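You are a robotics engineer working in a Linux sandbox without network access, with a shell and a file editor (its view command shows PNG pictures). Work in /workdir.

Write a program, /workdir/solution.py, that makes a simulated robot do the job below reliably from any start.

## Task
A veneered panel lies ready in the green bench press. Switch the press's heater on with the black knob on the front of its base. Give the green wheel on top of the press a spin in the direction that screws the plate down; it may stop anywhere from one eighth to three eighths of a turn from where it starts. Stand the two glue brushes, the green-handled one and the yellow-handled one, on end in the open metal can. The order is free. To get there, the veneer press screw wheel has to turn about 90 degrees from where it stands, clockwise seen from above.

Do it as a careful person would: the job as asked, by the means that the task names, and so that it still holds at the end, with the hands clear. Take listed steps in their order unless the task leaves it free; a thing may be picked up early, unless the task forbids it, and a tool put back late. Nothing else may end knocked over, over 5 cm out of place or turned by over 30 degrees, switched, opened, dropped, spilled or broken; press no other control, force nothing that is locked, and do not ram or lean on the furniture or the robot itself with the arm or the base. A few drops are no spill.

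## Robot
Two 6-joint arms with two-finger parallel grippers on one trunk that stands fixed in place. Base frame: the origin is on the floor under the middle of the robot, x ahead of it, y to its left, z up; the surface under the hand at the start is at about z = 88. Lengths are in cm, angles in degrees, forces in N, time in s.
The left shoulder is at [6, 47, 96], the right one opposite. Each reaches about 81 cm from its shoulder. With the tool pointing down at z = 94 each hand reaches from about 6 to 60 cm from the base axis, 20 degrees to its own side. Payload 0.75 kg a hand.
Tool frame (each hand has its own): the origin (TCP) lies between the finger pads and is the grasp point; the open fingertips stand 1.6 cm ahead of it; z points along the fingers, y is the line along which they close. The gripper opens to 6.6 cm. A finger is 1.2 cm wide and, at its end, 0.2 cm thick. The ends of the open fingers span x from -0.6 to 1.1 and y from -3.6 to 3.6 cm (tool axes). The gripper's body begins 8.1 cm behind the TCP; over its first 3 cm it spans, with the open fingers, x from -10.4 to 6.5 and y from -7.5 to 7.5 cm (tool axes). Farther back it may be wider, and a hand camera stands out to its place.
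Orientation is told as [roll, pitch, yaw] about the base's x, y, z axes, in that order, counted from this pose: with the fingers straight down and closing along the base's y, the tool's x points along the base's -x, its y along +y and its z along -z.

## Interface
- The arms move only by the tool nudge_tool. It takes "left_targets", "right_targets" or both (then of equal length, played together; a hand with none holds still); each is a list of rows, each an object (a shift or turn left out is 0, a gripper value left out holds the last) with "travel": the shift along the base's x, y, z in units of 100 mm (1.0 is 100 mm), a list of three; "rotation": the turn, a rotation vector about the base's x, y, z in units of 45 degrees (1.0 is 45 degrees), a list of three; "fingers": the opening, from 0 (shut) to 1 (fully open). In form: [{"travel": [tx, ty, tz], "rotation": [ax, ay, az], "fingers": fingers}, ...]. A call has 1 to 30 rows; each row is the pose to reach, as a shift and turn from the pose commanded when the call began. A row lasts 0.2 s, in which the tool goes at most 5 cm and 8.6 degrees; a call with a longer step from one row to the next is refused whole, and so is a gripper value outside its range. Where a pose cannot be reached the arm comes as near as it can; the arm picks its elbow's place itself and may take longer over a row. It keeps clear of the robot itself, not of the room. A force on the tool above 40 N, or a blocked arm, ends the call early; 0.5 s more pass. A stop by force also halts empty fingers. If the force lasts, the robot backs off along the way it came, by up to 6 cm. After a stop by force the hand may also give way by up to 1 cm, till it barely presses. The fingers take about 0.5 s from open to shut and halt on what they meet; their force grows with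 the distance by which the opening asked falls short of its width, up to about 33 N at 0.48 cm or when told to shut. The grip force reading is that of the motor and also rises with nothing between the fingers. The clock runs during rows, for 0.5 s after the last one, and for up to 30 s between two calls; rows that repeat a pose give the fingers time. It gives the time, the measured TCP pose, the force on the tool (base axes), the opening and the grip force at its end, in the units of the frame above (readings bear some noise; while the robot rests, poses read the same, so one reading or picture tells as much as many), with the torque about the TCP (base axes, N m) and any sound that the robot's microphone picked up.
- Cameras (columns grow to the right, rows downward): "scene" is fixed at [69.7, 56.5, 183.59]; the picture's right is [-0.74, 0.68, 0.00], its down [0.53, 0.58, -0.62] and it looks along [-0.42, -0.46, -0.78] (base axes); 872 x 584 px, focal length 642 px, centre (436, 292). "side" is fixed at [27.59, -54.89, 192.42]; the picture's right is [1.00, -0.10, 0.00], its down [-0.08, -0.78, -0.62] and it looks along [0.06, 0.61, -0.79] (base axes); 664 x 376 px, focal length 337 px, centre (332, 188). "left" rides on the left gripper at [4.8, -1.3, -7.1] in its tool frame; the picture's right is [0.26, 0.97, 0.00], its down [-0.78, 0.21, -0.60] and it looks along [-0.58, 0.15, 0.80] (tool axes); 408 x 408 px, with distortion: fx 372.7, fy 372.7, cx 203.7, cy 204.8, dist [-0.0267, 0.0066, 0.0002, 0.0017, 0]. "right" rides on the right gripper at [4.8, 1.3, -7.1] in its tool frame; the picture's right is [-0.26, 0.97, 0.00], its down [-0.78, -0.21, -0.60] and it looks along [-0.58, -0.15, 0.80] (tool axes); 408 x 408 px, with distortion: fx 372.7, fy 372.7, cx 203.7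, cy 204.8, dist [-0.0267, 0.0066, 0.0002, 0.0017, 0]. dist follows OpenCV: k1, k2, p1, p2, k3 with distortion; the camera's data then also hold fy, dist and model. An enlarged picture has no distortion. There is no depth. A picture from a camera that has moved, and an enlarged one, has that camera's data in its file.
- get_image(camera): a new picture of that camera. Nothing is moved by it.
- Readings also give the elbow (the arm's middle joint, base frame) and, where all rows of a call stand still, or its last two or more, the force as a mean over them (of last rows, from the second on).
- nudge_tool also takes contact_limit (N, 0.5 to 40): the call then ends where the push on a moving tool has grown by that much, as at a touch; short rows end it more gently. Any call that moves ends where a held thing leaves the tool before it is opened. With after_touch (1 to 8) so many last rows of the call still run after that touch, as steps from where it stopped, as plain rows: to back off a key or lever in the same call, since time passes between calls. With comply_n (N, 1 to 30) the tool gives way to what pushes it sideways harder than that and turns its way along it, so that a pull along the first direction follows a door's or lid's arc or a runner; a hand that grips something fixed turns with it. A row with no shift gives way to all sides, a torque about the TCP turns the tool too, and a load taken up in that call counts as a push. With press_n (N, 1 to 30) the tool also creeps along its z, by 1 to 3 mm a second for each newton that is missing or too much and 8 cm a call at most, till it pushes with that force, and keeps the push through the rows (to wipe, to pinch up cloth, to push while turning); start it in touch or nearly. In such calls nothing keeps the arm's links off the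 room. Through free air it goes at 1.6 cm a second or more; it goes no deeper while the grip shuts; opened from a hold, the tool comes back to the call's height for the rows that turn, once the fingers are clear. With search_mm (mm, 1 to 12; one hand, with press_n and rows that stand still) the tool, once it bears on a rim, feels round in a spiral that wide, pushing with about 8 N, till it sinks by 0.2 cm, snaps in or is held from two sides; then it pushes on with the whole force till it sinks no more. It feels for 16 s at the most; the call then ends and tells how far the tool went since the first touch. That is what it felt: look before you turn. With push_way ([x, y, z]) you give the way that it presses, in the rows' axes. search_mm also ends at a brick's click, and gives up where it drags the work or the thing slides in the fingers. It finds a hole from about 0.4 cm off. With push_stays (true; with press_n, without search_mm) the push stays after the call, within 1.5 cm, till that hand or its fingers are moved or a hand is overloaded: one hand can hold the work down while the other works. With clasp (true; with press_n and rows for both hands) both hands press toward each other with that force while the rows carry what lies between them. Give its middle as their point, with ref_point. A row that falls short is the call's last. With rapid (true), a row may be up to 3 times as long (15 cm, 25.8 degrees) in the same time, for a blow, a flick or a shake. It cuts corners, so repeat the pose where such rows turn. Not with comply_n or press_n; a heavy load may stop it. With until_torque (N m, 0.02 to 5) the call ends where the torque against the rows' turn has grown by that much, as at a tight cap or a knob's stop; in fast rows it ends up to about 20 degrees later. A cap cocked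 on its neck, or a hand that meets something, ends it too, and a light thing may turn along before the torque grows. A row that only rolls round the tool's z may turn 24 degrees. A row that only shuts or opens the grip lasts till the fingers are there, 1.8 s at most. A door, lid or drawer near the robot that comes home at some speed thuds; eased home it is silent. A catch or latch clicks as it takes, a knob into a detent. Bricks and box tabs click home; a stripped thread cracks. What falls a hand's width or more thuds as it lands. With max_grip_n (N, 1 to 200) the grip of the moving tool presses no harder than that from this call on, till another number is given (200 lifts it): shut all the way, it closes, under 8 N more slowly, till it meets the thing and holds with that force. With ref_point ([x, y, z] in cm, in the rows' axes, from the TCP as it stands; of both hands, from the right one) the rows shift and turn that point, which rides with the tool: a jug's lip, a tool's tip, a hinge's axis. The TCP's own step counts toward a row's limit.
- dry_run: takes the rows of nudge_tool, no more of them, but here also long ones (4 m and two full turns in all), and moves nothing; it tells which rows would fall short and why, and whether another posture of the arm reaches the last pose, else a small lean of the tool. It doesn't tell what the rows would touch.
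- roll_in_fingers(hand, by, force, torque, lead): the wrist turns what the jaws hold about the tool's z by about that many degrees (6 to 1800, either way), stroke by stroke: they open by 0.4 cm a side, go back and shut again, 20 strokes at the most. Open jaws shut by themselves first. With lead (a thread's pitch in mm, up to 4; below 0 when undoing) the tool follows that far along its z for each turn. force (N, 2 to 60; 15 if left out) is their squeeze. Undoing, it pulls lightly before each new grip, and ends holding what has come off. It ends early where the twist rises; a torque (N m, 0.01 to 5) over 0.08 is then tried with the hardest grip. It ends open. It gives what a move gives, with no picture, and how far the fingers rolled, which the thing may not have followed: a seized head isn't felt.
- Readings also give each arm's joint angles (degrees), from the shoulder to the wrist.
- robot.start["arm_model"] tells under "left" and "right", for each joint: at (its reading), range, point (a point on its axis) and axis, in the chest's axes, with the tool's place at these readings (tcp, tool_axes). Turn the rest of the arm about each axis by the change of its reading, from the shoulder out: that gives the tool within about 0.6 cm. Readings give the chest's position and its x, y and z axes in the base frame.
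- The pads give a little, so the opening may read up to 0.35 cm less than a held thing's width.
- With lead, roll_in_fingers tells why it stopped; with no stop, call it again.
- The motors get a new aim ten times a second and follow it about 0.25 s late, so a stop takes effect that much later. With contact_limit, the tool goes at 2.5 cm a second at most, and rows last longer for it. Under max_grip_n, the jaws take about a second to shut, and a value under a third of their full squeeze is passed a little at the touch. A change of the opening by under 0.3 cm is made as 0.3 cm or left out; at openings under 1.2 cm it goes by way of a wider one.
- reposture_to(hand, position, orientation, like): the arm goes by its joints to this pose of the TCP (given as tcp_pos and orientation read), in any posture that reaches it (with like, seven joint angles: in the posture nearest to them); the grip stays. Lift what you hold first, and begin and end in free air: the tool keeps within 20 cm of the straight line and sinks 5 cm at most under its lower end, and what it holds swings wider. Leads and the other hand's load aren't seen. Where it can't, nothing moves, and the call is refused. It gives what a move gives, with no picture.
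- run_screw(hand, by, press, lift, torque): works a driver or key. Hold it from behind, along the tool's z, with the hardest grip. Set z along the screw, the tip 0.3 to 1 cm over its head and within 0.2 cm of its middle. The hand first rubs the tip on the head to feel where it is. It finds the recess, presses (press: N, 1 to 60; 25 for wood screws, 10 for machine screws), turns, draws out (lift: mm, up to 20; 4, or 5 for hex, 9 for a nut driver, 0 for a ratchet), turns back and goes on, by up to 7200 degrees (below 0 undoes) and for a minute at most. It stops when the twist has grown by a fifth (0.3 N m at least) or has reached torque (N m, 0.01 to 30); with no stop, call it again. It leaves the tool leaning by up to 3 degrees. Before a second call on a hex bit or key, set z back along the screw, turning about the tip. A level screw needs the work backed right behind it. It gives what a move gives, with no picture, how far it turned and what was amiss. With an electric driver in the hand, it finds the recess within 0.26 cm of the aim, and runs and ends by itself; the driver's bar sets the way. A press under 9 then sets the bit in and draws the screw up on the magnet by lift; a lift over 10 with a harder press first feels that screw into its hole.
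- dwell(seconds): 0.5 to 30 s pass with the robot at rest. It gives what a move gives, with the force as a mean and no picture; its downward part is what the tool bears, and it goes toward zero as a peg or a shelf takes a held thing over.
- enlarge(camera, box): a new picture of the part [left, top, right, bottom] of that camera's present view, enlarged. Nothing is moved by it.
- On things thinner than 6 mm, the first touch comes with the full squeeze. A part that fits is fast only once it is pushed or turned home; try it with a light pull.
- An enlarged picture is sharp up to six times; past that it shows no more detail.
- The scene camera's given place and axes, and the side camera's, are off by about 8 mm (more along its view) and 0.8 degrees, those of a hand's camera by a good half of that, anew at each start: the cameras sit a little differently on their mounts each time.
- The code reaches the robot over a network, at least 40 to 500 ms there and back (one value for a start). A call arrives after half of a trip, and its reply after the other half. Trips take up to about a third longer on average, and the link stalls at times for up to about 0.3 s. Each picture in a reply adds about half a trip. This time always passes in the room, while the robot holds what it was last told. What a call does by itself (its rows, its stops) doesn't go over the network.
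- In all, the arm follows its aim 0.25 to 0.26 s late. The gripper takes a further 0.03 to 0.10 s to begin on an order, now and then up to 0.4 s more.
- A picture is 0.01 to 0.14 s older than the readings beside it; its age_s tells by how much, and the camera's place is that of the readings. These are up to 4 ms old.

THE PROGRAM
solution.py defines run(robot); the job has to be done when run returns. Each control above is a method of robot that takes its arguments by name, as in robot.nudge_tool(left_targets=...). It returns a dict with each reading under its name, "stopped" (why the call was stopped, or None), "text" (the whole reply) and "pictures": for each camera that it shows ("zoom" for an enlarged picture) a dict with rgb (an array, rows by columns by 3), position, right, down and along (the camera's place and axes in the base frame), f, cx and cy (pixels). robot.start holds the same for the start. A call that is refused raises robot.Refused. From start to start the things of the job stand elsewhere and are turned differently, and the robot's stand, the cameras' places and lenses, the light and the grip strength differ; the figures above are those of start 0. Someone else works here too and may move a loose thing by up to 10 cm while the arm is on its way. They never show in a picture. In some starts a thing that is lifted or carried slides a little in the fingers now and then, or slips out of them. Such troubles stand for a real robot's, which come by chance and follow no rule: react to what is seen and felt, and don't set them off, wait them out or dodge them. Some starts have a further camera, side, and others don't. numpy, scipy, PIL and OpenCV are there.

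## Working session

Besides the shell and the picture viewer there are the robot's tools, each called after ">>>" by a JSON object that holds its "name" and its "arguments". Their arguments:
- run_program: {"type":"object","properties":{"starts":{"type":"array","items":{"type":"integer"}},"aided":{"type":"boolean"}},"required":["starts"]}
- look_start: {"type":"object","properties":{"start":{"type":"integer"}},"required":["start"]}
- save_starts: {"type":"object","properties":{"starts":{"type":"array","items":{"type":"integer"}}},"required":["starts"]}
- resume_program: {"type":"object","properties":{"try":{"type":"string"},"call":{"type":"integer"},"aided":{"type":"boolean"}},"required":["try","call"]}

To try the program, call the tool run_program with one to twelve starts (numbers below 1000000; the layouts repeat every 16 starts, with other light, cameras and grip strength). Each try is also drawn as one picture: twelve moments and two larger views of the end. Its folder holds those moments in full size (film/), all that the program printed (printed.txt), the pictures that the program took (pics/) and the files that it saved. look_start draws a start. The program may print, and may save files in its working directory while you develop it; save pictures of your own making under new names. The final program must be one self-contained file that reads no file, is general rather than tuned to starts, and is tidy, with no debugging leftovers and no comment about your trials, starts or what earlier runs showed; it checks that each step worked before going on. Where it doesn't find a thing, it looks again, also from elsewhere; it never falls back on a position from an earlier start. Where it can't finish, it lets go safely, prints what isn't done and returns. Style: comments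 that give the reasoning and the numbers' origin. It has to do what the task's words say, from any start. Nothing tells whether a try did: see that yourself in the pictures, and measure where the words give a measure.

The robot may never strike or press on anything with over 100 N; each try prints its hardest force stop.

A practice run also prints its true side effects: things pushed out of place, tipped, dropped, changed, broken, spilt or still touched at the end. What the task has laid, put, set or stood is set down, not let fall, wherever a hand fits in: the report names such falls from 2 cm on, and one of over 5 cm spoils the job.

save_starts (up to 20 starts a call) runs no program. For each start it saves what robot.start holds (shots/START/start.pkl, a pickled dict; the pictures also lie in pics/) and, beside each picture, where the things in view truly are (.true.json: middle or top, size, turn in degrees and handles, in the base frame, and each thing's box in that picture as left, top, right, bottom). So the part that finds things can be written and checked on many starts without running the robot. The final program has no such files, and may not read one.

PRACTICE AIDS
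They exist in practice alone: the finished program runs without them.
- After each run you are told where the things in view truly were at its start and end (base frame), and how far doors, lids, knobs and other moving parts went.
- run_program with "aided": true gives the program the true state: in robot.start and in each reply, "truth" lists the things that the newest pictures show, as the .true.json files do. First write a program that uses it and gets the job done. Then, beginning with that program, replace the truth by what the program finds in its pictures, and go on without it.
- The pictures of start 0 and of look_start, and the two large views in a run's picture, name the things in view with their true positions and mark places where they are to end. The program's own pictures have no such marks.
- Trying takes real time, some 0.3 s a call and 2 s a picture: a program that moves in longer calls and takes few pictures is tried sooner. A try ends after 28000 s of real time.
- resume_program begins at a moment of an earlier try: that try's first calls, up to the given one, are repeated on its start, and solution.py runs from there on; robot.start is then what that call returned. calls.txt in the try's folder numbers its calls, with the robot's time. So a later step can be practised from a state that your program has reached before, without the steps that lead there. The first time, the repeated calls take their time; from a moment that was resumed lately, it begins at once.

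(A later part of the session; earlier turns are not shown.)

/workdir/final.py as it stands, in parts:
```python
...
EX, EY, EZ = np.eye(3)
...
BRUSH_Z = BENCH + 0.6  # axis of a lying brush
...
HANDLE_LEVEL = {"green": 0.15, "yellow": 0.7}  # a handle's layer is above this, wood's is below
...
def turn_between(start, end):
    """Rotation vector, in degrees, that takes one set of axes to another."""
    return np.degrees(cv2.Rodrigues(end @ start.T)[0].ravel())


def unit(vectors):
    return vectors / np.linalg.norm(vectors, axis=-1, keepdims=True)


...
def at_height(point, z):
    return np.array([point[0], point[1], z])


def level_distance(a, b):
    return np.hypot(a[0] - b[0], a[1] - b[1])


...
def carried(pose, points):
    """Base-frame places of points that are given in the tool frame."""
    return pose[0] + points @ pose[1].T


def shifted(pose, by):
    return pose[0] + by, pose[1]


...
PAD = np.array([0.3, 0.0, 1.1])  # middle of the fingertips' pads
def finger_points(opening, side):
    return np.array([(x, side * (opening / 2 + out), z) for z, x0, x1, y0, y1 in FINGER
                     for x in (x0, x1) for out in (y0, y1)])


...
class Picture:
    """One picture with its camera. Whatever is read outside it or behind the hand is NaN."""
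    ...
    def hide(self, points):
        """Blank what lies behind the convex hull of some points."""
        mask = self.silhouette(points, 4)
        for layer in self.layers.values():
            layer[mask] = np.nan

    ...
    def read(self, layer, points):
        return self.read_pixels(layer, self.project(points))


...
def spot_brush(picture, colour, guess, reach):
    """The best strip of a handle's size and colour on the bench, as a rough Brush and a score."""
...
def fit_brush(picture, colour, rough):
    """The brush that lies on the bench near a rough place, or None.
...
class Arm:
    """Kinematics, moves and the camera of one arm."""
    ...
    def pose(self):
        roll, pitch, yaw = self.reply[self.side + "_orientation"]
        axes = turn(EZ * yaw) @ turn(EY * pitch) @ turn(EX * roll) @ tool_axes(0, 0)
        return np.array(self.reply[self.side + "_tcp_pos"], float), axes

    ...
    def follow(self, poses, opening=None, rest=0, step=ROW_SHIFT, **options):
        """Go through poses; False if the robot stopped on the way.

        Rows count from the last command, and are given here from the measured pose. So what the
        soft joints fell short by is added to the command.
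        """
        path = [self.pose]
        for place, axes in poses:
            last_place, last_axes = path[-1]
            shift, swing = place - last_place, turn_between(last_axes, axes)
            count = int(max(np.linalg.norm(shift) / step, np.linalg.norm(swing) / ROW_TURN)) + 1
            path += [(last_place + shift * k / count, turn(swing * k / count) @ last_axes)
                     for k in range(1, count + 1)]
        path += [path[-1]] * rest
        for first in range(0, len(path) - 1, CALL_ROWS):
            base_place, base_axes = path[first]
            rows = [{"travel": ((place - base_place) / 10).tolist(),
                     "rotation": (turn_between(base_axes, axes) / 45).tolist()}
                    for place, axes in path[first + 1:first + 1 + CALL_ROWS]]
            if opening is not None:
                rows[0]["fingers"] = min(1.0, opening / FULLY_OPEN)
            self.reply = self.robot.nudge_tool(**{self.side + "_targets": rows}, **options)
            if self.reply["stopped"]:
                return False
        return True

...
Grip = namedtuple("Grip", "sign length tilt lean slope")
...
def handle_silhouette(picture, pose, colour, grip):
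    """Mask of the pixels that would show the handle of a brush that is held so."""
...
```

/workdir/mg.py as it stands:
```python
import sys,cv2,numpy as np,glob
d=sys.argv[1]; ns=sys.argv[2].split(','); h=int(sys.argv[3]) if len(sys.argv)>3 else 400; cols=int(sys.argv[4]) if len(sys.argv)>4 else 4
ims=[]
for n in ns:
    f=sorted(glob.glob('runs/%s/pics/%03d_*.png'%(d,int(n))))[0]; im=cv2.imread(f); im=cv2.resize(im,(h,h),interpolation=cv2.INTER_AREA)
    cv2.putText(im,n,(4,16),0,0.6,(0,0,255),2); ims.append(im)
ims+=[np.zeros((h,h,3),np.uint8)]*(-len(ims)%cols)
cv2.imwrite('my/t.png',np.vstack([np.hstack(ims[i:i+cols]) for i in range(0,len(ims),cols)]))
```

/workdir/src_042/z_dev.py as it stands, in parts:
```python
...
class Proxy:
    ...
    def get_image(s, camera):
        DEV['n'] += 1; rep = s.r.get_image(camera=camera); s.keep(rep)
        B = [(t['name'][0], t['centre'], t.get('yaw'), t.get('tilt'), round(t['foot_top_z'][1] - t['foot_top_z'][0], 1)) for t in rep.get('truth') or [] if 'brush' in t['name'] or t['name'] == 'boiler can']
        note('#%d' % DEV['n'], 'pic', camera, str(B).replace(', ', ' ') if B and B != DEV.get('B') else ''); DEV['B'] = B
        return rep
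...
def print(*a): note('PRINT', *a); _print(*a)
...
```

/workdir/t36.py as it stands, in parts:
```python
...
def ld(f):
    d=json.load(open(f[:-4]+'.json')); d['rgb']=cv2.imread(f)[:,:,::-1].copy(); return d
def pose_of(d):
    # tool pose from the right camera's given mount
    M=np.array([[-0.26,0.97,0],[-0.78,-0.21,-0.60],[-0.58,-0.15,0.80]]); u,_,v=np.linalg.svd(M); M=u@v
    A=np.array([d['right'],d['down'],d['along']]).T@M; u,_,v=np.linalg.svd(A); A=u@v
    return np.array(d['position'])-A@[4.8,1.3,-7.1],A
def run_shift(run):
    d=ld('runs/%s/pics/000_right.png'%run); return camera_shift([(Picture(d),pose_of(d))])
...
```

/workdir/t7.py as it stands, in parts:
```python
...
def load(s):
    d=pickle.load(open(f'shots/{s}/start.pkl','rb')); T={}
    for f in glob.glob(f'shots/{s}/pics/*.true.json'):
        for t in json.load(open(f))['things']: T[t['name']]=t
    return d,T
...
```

```bash
cd /workdir && cat > t47.py <<'E'
exec(open('t36.py').read().split("if __name__=='__main__':\n  D=")[0])
np.set_printoptions(precision=1,suppress=True,linewidth=220)
run='044_start189'; sh=run_shift(run); print(sh)
for n in (75,81,90,93,95,104,161,169,172,174):
    d=ld('runs/%s/pics/%03d_right.png'%(run,n)); pose=pose_of(d); p=Picture(d,pose[1]@sh)
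    print(n,pose[0],'tool tilt %.0f'%np.degrees(np.arccos(-pose[1][2,2])))
    if n in (75,81,161):
        r=spot_brush(p,'green',at_height(pose[0],BRUSH_Z),12)[0]; b=fit_brush(p,'green',r)
        if b is not None: print('   brush',b.centre,b.way*10,'pad along from butt %.1f'%((carried(pose,PAD)-b.centre)@b.way+9.75))
        continue
    shows=p.layers['green']>HANDLE_LEVEL['green']
    for s in (1,-1): p.hide(carried(pose,finger_points(1.5,s)))
    votes=np.where(shows,1.0,np.where(np.isnan(p.layers['green']),0.0,-0.3))
    if n in (90,95,169):
      print('      ',np.arange(0,45,4))
      for L in (13.5,14.5,15.5,16,16.5,17,17.5,18,19):
        print('  ',L,np.array([votes[handle_silhouette(p,pose,'green',Grip(1,L,t,0,0))].sum() for t in range(0,45,4)]).astype(int))
E
python3 t47.py
```

```text
[-0.2  0.6  0.6]
75 [ 39.1 -15.5  92.6] tool tilt 31
   brush [ 45.3 -14.8  89.1] [10.  -0.2 -0. ] pad along from butt 3.9
81 [ 39.2 -14.4  90.3] tool tilt 32
   brush [ 47.  -14.9  88.5] [10.  -0.2 -0.1] pad along from butt 2.3
90 [ 39.2 -14.4 101.1] tool tilt 30
       [ 0  4  8 12 16 20 24 28 32 36 40 44]
   13.5 [6380 6309 6213 6096 5902 5638 5300 4936 4427 3769 2965 2210]
   14.5 [6403 6322 6195 6077 5885 5645 5321 4932 4485 3805 3126 2951]
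   15.5 [6388 6337 6254 6133 6036 5936 5895 5922 6105 6047 5929 5800]
   16 [6718 6728 6697 6699 6760 6802 6888 6992 7155 7064 6924 6721]
   16.5 [7437 7472 7483 7539 7577 7641 7733 7856 7980 7893 7671 7478]
   17 [8094 8143 8160 8240 8291 8362 8442 8548 8647 8539 7932 7072]
   17.5 [8668 8717 8769 8827 8891 8972 8963 8791 8494 7972 7277 6540]
   18 [8031 8101 8113 8095 8029 7956 7835 7695 7530 7116 6480 5853]
   19 [5205 5253 5356 5396 5446 5478 5539 5541 5571 5348 4928 4522]
93 [ 40.2 -20.4 119.7] tool tilt 54
95 [ 39.5  -6.6 119.9] tool tilt 80
       [ 0  4  8 12 16 20 24 28 32 36 40 44]
   13.5 [6729 6777 6943 7114 7143 7084 6916 7017 6936 6397 5782 4963]
   14.5 [6738 6772 6952 7103 7128 7089 6955 7008 6969 6425 5813 5393]
   15.5 [6744 6770 6962 7199 7272 7295 7285 7290 7226 7046 6609 6221]
   16 [7077 7128 7264 7446 7529 7599 7658 7686 7767 7579 7316 7029]
   16.5 [7794 7880 7942 8020 8043 8094 8153 8265 8324 8290 8051 7536]
   17 [8434 8526 8641 8713 8743 8802 8852 8943 8996 8685 7888 6944]
   17.5 [9010 9148 9233 9321 9258 9147 8985 8730 8372 7870 7153 6334]
   18 [7806 7901 7907 7881 7748 7659 7570 7393 7217 6851 6213 5577]
   19 [4862 4894 5011 5039 5100 5118 5188 5193 5216 5064 4698 4273]
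104 [ 39.4  -6.4 108.1] tool tilt 80
161 [ 38.1 -11.5  89.7] tool tilt 31
   brush [36.9 -4.7 88.4] [-1.3  9.9 -0.1] pad along from butt 3.2
169 [ 38.1 -11.4 100.8] tool tilt 29
       [ 0  4  8 12 16 20 24 28 32 36 40 44]
   13.5 [ 9193  9344  9537  9694  9873 10025  9993  9679  9299  8719  7788  6783]
   14.5 [ 9138  9365  9599  9720  9900 10026  9958  9684  9351  8736  7911  7508]
   15.5 [ 9122  9315  9577  9771 10063 10320 10557 10693 10912 10980 10706 10359]
   16 [ 9458  9746 10067 10353 10761 11182 11540 11750 11972 11954 11505 10019]
   16.5 [10205 10483 10853 11185 11614 12030 12393 12594 12450 11702 10372  9121]
   17 [10658 10863 11055 11255 11333 11385 11365 11070 10763 10089  9139  8070]
   17.5 [9304 9459 9544 9619 9657 9649 9544 9386 9177 8737 7999 7177]
   18 [7828 7993 8050 8046 8077 8083 8033 7914 7817 7508 6848 6207]
   19 [5168 5222 5323 5362 5410 5450 5504 5498 5540 5368 4928 4472]
172 [ 40.9 -21.  121.2] tool tilt 54
174 [ 40.5  -7.4 120.4] tool tilt 61
```

```bash
cd /workdir && python3 mg.py 044_start191 139,144,169,174,198,203,226,232 280 4; cat > t48.py <<'E'
exec(open('t36.py').read().split("if __name__=='__main__':\n  D=")[0])
np.set_printoptions(precision=1,suppress=True,linewidth=220)
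run=sys.argv[1]; colour=sys.argv[2]; sh=run_shift(run)
for n in map(int,sys.argv[3].split(',')):
    d=ld('runs/%s/pics/%03d_right.png'%(run,n)); pose=pose_of(d); p=Picture(d,pose[1]@sh)
    for s in (1,-1): p.hide(carried(pose,finger_points(5,s)))
    r=spot_brush(p,colour,at_height(pose[0],BRUSH_Z),12)[0]; b=fit_brush(p,colour,r)
    if b is None: print(n,pose[0],None); continue
    o=carried(pose,PAD)-b.centre
    print(n,pose[0],'tool z',pose[1][:,2]*10,'brush',b.centre,b.way*10,'pad from butt %.1f aside %.1f up %.1f'%(o@b.way+9.75,o@np.cross(EZ,b.way),o[2]))
E
python3 t48.py 044_start191 yellow 139,144,169,174,198,203,226,232
```

```text
139 [ 31.4 -35.   91.4] tool z [ 3.2  0.5 -9.5] brush [ 37.6 -34.1  87.7] [-9.9 -1.7  0.1] pad from butt 16.0 aside -0.1 up 2.6
144 [ 33.3 -34.6  89.5] tool z [ 3.5  0.6 -9.3] brush [ 37.9 -34.2  87.7] [-9.9 -1.7  0.1] pad from butt 14.3 aside -0.3 up 0.6
169 [ 30.7 -35.6  91.4] tool z [ 3.2  0.6 -9.4] brush [ 36.8 -34.5  87.7] [-9.8 -2.   0.1] pad from butt 16.0 aside -0.2 up 2.6
174 [ 32.4 -35.2  89.5] tool z [ 3.5  0.7 -9.3] brush [ 37.1 -34.5  87.7] [-9.8 -2.   0.1] pad from butt 14.4 aside -0.3 up 0.6
198 [ 30.  -36.2  91.2] tool z [ 3.2  0.7 -9.4] brush [ 36.2 -34.9  87.6] [-9.7 -2.3  0.1] pad from butt 16.0 aside -0.1 up 2.4
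203 [ 32.  -35.8  89.5] tool z [ 3.5  0.9 -9.3] brush [ 36.3 -34.9  87.8] [-9.7 -2.3  0.1] pad from butt 14.1 aside -0.1 up 0.6
226 [ 30.7 -36.5  90.4] tool z [ 4.  -2.4 -8.8] brush [ 35.7 -35.7  87.9] [-9.7 -2.5  0.1] pad from butt 14.8 aside -0.0 up 1.4
232 [ 31.4 -36.6  90.3] tool z [ 4.1 -2.4 -8.8] brush [ 35.6 -35.8  87.9] [-9.7 -2.2  0.6] pad from butt 14.0 aside 0.2 up 1.4
```

View /workdir/my/t.png

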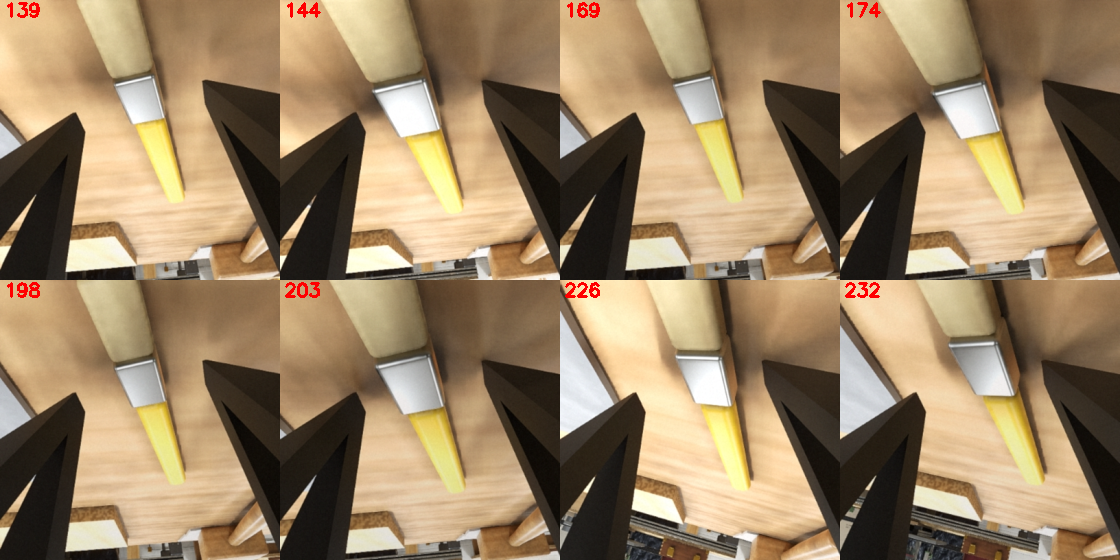

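```bash
cd /workdir && python3 -c "
import json;d=json.load(open('runs/044_start191/pics/144_right.json'));print({k:v for k,v in d.items() if k not in('right','down','along','dist')})"; sed -n '108,135p' runs/044_start191/calls.txt | tr '\n' ';' | sed 's/nudge_tool/n/g'
```

```text
{'position': [26.14, -34.58, 94.39], 'f': 372.7, 'cx': 203.7, 'cy': 204.8, 'fy': 372.7, 'model': 'radial', 'age_s': 0.047}
108 179.0 s get_image;109 181.8 s n;110 182.0 s get_image;111 184.4 s n;112 184.6 s get_image;113 186.4 s n;114 186.7 s get_image;115 188.2 s n;116 190.6 s n;117 193.0 s n;118 195.3 s n;119 195.6 s get_image;120 196.7 s n;121 198.3 s n;122 200.7 s n;123 201.6 s n;124 203.2 s n;125 205.6 s n;126 207.0 s n;127 208.6 s n;128 210.7 s n;129 215.5 s n;130 215.8 s get_image;131 217.7 s n;132 219.9 s n;133 224.9 s n;134 225.1 s get_image;135 228.2 s n;
```

```bash
cd /workdir && cp final.py solution.py && cat >> solution.py <<'E'

np.set_printoptions(precision=2, suppress=True, linewidth=200)
def show(robot, arm, tag):
    t = {x['name']: x for x in robot.get_image(camera='right')['truth']}
    b = t.get('hide glue brush', {})
    print(tag, 'tcp', arm.pose[0], 'w', arm.opening, 'F', arm.reply['right_finger_force'], b.get('centre'), b.get('yaw'), b.get('tilt'), b.get('foot_top_z'), arm.reply.get('stopped'))
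def run(robot):
    robot.start['pictures'] = robot.get_image(camera='right')['pictures']
    arm = Arm(robot, 'right'); show(robot, arm, 'start')
    for k in range(9):
        arm.follow([shifted(arm.pose, 1.5 * EZ)]); show(robot, arm, k)
E
```

```text
(no output)
```

>>> {"name": "resume_program", "arguments": {"try": "044_start191", "call": 124, "aided": true}}

```text
start 191: the program ran to its end; ended at 217 s after 20 calls; force stops 0; side effects: none; picture: runs/046_start191/film.png
truly, at the start (base frame, cm): veneer press heater switch middle [46.8, 31.0, 91.6], turned to -0.0 degrees (shut 0.0, open 90.0); veneer press screw wheel middle [62.7, 18.0, 122.3], turned to 0.0 degrees (shut 0.0, open 1800.0); glue brush middle [31.6, -23.4, 88.6], turned -161.0 degrees; boiler can middle [34.0, -9.9, 93.5], turned 109.0 degrees; hide glue brush middle [37.2, -33.6, 88.6], turned 11.0 degrees; glue rag middle [35.3, -49.7, 88.3], its own corners [[26.9, -57.5, 88.4], [42.6, -58.0, 88.3], [43.4, -42.3, 88.3], [27.7, -41.8, 88.4]], 100% lying open; brad tacker trigger middle [60.8, -72.0, 104.3], slid to -0.0 (shut 0.0, open 0.4); tack cloth middle [36.2, 68.3, 80.3], its own corners [[28.6, 58.9, 80.4], [45.2, 60.7, 80.4], [43.6, 77.3, 80.3], [27.0, 75.5, 80.4]], 100% lying open
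truly, at the end (base frame, cm): veneer press heater switch middle [46.8, 31.0, 91.6], turned to 90.0 degrees (shut 0.0, open 90.0); veneer press screw wheel middle [63.0, 18.3, 122.3], turned to 93.3 degrees (shut 0.0, open 1800.0); glue brush middle [29.6, -11.6, 98.1], turned -172.0 degrees; boiler can middle [33.7, -10.1, 93.5], turned 109.0 degrees; hide glue brush middle [36.5, -33.9, 88.6], turned 11.0 degrees; glue rag middle [35.3, -49.7, 88.3], its own corners [[26.9, -57.5, 88.4], [42.6, -58.0, 88.3], [43.4, -42.3, 88.3], [27.7, -41.8, 88.4]], 100% lying open; plywood back panel middle [69.0, -48.0, 88.9], turned 2.0 degrees; tack cloth middle [36.2, 68.3, 80.3], its own corners [[28.6, 58.9, 80.4], [45.2, 60.7, 80.4], [43.6, 77.3, 80.3], [27.0, 75.5, 80.4]], 100% lying open
truly, parts that move: veneer press heater switch turns from 0 (shut) to 90 (open) degrees: -0 at the start, -0 to 90 on the way, 90 at the end; veneer press screw wheel turns from 0 (shut) to 1800 (open) degrees: 0 at the start, 0 to 93.3 on the way, 93.3 at the end; brad tacker trigger slides from 0 (shut) to 4 (open) mm: -0 at the start, -0 to -0 on the way, -0 at the end; veneer press platen slides from 0 (shut) to 40 (open) mm: 0 at the start, 0 to 2.1 on the way, 2.1 at the end; brad tacker safety nose slides from 0 (shut) to 4 (open) mm: -0 at the start, -0 to -0 on the way, -0 at the end
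start tcp [ 33.25 -34.54  89.61] w 1.68 F 32.9 [37.2, -33.3, 88.6] 10.0 1 [88.0, 89.2] None
0 tcp [ 32.79 -34.96  89.92] w 1.68 F 32.8 [36.7, -33.7, 88.9] 11.0 2 [88.1, 89.7] None
1 tcp [ 32.84 -34.94  91.34] w 1.68 F 32.7 [36.8, -33.7, 90.3] 11.0 2 [89.5, 91.1] None
2 tcp [ 32.86 -34.92  92.81] w 0.4 F 0.1 [36.5, -33.9, 88.6] 11.0 0 [88.0, 89.2] None
3 tcp [ 32.88 -34.93  93.01] w 0.0 F 25.7 [36.5, -33.9, 88.6] 11.0 0 [88.0, 89.2] stopped in row 1 (right hand): the held thing left the tool; the commanded pose is now the measured one
4 tcp [ 32.68 -34.9   93.64] w 0.0 F 25.6 [36.5, -33.9, 88.6] 11.0 0 [88.0, 89.2] None
5 tcp [ 32.67 -34.9   95.15] w 0.0 F 25.3 [36.5, -33.9, 88.6] 11.0 0 [88.0, 89.2] None
6 tcp [ 32.72 -34.88  96.64] w 0.0 F 25.9 [36.5, -33.9, 88.6] 11.0 0 [88.0, 89.2] None
7 tcp [ 32.82 -34.81  98.03] w 0.0 F 25.8 [36.5, -33.9, 88.6] 11.0 0 [88.0, 89.2] None
8 tcp [ 32.84 -34.89  99.59] w 0.0 F 26.1 [36.5, -33.9, 88.6] 11.0 0 [88.0, 89.2] None
```

```bash
cd /workdir && cat > t49.py <<'E'
import re,glob,numpy as np
np.set_printoptions(precision=2,suppress=True,linewidth=200)
S=[];F=[];odd=[]
for f in sorted(glob.glob('runs/0[2-4]*/trace.txt')):
    L=open(f).read().split('\n'); 
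    for i,l in enumerate(L):
        if 'aim ->' in l:
            zs=[];
            for m in L[i+1:i+22]:
                if not m.startswith('#') or ' pic ' in m: continue
                g=re.search(r'^#\d+ (\w+) .* p \[([^\]]*)\]',m)
                if not g: continue
                z=float(g[2].split()[2])
                if g[1] in('travel','settle') and len(zs)<=1: zs=[z]
                elif g[1]=='feel_down': zs.append(z)
                else: break
            d=-np.diff(zs)
            if len(d):
                F.append(d[0]); S+=list(d[1:])
                if d[0]<1.0 or (len(d)>1 and d[1:].min()<1.7): odd.append((f[5:-10],L[i+1][:5],d))
print(len(F),np.percentile(F,[0,1,5,50,100]),np.percentile(S,[0,1,2,5,50,100]))
for o in odd: print(*o)
E
python3 t49.py; cat > t50.py <<'E'
exec(open('t36.py').read().split("if __name__=='__main__':\n  D=")[0])
np.set_printoptions(precision=1,suppress=True,linewidth=220)
D=pickle.load(open('my/lying.pkl','rb')); print(D[0].keys())
R=[]
for k,x in enumerate(D):
    if x['by']=='see_again' and len(x['old'])>5 and x['pose'][0][2]<91.3 and D[k-1]['by']=='see_again' and len(D[k-1]['old'])>5 and (k+1==len(D) or D[k+1]['by']!='see_again'):
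        c,w=np.array(x['old'][:3]),np.array(x['old'][3:6]); o=carried(x['pose'],PAD)-c; sign=np.sign(-x['pose'][1][:,0]@w)
        t=x['truth']
        R.append((sign,9.75-sign*(o@w),o@np.cross(EZ,w),(c-np.array(D[k-1]['old'][:3]))@w))
R=np.array(R); print(len(R))
for s in (1,-1): print(s,np.sort(R[R[:,0]==s][:,1]))
print(np.percentile(R[:,2],[0,5,50,95,100]),np.percentile(R[:,3],[0,5,50,95,100]))
E
python3 t50.py
```

```text
69 [1.83 1.9  1.98 2.55 4.27] [1.78 1.9  2.04 2.11 2.45 3.22]
dict_keys(['run', 'n', 'by', 'colour', 'old', 'data', 'pose', 'shift', 'w', 'load', 'truth'])
93
1 [13.3 13.6 13.6 13.7 13.7 13.8 13.8 13.8 13.9 13.9 13.9 14.  14.  14.  14.  14.  14.  14.1 14.1 14.1 14.1 14.1 14.1 14.1 14.1 14.1 14.2 14.2 14.2 14.2 14.2 14.2 14.3 14.3 14.3 14.4 14.4 14.5 14.5 14.6 14.6 14.6 14.6
 14.8 15.  15.1 15.8 15.8 15.9 16.3 16.3 16.4]
-1 [13.6 13.7 13.8 13.9 13.9 14.  14.  14.  14.  14.1 14.1 14.1 14.1 14.1 14.1 14.2 14.2 14.3 14.3 14.3 14.3 14.3 14.3 14.3 14.3 14.3 14.3 14.3 14.4 14.4 14.4 14.6 14.6 14.7 14.8 14.9 14.9 14.9 15.  15.3 15.6]
[-0.7 -0.3  0.   0.4  0.7] [-1.3 -0.6 -0.1  0.6  1.7]
```

```bash
cd /workdir && cat > t51.py <<'E'
exec(open('t36.py').read().split("if __name__=='__main__':\n  D=")[0])
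from multiprocessing import Pool
def collect(run):
    sh=run_shift(run); F=sorted(glob.glob('runs/%s/pics/*_right.png'%run))[1:]; P=[pose_of(json.load(open(f[:-4]+'.json'))) for f in F]; out=[]
    for i in range(1,len(F)-1):
        a,b=P[i],P[i+1]
        if not (a[0][2]<92 and 9<b[0][2]-a[0][2]<14 and level_distance(a[0],b[0])<1.5 and np.linalg.norm(turn_between(a[1],b[1]))<6): continue
        p=Picture(ld(F[i]),a[1]@sh)
        for s in (1,-1): p.hide(carried(a,finger_points(5,s)))
        q=Picture(ld(F[i+1]),b[1]@sh); g=(q.layers['green']>HANDLE_LEVEL['green']).sum()
        colour='green' if g>150 and spot_brush(p,'green',at_height(a[0],BRUSH_Z),6)[1]>0.3 else 'yellow'
        p0=Picture(ld(F[i-1]),P[i-1][1]@sh)
        for s in (1,-1): p0.hide(carried(P[i-1],finger_points(5,s)))
        br=fit_brush(p0,colour,spot_brush(p0,colour,at_height(a[0],BRUSH_Z),8)[0])
        if br is None: continue
        br=fit_brush(p,colour,br)
        if br is None: continue
        sign=np.sign(-a[1][:,0]@br.way); L=9.75-sign*((carried(a,PAD)-br.centre)@br.way)
        t=np.degrees(np.arcsin(a[1][:,2]@(sign*unit(at_height(br.way,0))))); t=min((30,20,38,10,0,-10),key=lambda k:abs(k-t))
        if not 11<L<19: continue
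        for j in range(i+1,min(i+5,len(F))):
            if j>i+1 and P[j][0][2]>123.5 and j!=i+2: break
            out.append(dict(run=run,n=int(F[j][-13:-10]),k=j-i,f=F[j],pose=P[j],sh=sh,colour=colour,sign=sign,L=L,t=t))
    return out
TIL=np.arange(-10,125,2); SL=np.arange(-1.5,3.1,0.5)
def table(x):
    p=Picture(ld(x['f']),x['pose'][1]@x['sh']); c=x['colour']; shows=p.layers[c]>HANDLE_LEVEL[c]
    for s in (1,-1): p.hide(carried(x['pose'],finger_points(1.6,s)))
    votes=np.where(shows,1.0,np.where(np.isnan(p.layers[c]),0.0,-0.3))
    return dict(x,S=np.array([[votes[handle_silhouette(p,x['pose'],c,Grip(x['sign'],x['L']+s,t,0,0))].sum() for s in SL] for t in TIL]))
if __name__=='__main__':
  runs=[r[5:] for r in sorted(glob.glob('runs/04[0-4]_*')) if 'start' in r and not r.startswith('runs/041')]
  with Pool() as P:
    X=sum(P.map(collect,runs),[]); print(len(X)); X=P.map(table,X)
  pickle.dump(X,open('my/held2.pkl','wb'))
E
time python3 t51.py; cat > t52.py <<'E'
import pickle,numpy as np,itertools
X=pickle.load(open('my/held2.pkl','rb')); TIL=np.arange(-10,125,2); SL=np.arange(-1.5,3.1,0.5)
for key,G in itertools.groupby(X,lambda x:(x['run'],x['L'])):
    G=list(G); x=G[0]; o=''; flag=False
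    for x in G:
        s=x['S'][:,SL>=-0.5].max(1); p=s[TIL==x['t']][0]; s2=np.where(TIL>=x['t'],s-(TIL-x['t']),-1e9); i=s2.argmax(); gain=s2[i]-p
        a=x['S'].max(1); o+=' | %d: %d +%d/%d (free %d)'%(x['n'],TIL[i],gain,s2[i],TIL[a.argmax()]); flag|=gain>80+0.02*s2[i]
    if flag: print(key[0][:3],key[0][9:],x['colour'][0],int(x['sign']),'%.1f'%x['L'],x['t'],o)
E
python3 t52.py
```

```text
228
040 160 g -1 11.4 20  | 31: 24 +278/3607 (free 24) | 34: 24 +242/3422 (free 24) | 36: 24 +253/3651 (free 24) | 43: 24 +234/3745 (free 24)
040 160 y -1 14.0 30  | 153: 44 +409/51 (free 44) | 156: 34 +251/2423 (free 34) | 158: 34 +197/2323 (free 34) | 164: 34 +262/2273 (free 34)
040 163 y -1 14.3 30  | 256: 48 +627/312 (free 48) | 260: 34 +238/2952 (free 34) | 262: 34 +235/2939 (free 34) | 264: 34 +237/3048 (free 34)
040 3 y -1 13.8 30  | 217: 44 +558/444 (free 46) | 220: 32 +13/3498 (free 32) | 222: 32 +12/3477 (free 32) | 225: 30 +0/3646 (free 30)
042 154 y -1 14.1 30  | 127: 50 +503/304 (free 50) | 131: 30 +0/3232 (free 30) | 133: 30 +0/3259 (free 30) | 136: 30 +0/3453 (free 30)
042 159 y -1 14.2 20  | 157: 36 +398/599 (free 36) | 161: 22 +69/4946 (free 22) | 163: 22 +69/4872 (free 22) | 165: 22 +60/5130 (free 22)
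043 176 g -1 14.3 20  | 77: 24 +259/4283 (free 24) | 80: 24 +321/4228 (free 24) | 82: 24 +247/4487 (free 24) | 88: 24 +339/4573 (free 24)
043 176 y -1 14.4 20  | 131: 30 +393/1941 (free 30) | 134: 20 +0/5231 (free 18) | 136: 20 +0/5457 (free 18) | 143: 20 +0/5169 (free 20)
043 178 g -1 14.7 10  | 77: 16 +611/5714 (free 16) | 81: 16 +610/5234 (free 16) | 83: 16 +658/5426 (free 16) | 91: 16 +645/5606 (free 16)
043 179 y -1 14.0 20  | 134: 30 +461/1615 (free 30) | 136: 22 +95/5300 (free 22) | 139: 22 +77/5409 (free 22) | 146: 22 +105/5217 (free 22)
043 182 g -1 14.3 30  | 76: 30 +0/2937 (free 30) | 79: 34 +179/2311 (free 34) | 81: 34 +168/2471 (free 34) | 87: 34 +165/2452 (free 34)
044 186 y -1 14.2 20  | 131: 38 +402/661 (free 38) | 134: 20 +0/4768 (free 20) | 136: 20 +0/4757 (free 20) | 139: 20 +0/4868 (free 20)
044 189 g 1 17.2 30  | 90: 32 +15/8881 (free 32) | 93: 30 +0/9371 (free 26) | 95: 30 +0/8996 (free 26) | 104: 36 +199/5436 (free 36)
044 190 g -1 15.0 30  | 76: 30 +0/2374 (free 30) | 79: 42 +746/905 (free 42) | 81: 38 +592/1518 (free 38) | 86: 40 +751/1573 (free 40)
044 191 g 1 16.1 20  | 102: 22 +174/14020 (free 22) | 105: 28 +939/13545 (free 28) | 107: 28 +939/13610 (free 28) | 113: 26 +585/12244 (free 26)
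044 191 y -1 14.1 20  | 241: 46 +1218/973 (free 38) | 244: 28 +536/3515 (free 26) | 246: 28 +535/3474 (free 26) | 248: 28 +474/3727 (free 26)
044 192 g -1 15.1 30  | 80: 32 +93/2797 (free 32) | 82: 34 +125/2514 (free 34) | 85: 32 +116/2689 (free 32) | 91: 32 +148/2794 (free 32)
044 192 y -1 14.3 30  | 136: 40 +357/961 (free 40) | 138: 30 +0/4089 (free 28) | 141: 30 +0/4231 (free 28) | 146: 30 +0/4322 (free 30)
044 195 g -1 14.6 30  | 90: 30 +0/3165 (free 30) | 93: 32 +133/2698 (free 32) | 95: 32 +151/2862 (free 32) | 101: 32 +176/2933 (free 32)
044 195 y -1 14.1 20  | 142: 28 +349/2440 (free 28) | 145: 22 +2/5423 (free 22) | 147: 20 +0/5562 (free 20) | 154: 22 +23/5333 (free 22)
real	0m29.128s
user	0m55.798s
sys	0m0.617s
```

```bash
cd /workdir && diff -r src src_042 && echo same && ./mk.sh final && md5sum solution.py && wc -l solution.py && awk 'length>100' solution.py | wc -l && cat mk.sh
```

```text
same
1627 solution.py
62bcf10c101eb567b74c0a6349e03402  solution.py
1627 solution.py
0
#!/bin/bash
cd /workdir; cat src/[a-y]_*.py > final.py
if [ "$1" = final ]; then cp final.py solution.py; else cat final.py src/z_dev.py > solution.py; echo "PARTS='${1:-wkb}'" >> solution.py; fi
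python3 -m py_compile solution.py && wc -l solution.py
```

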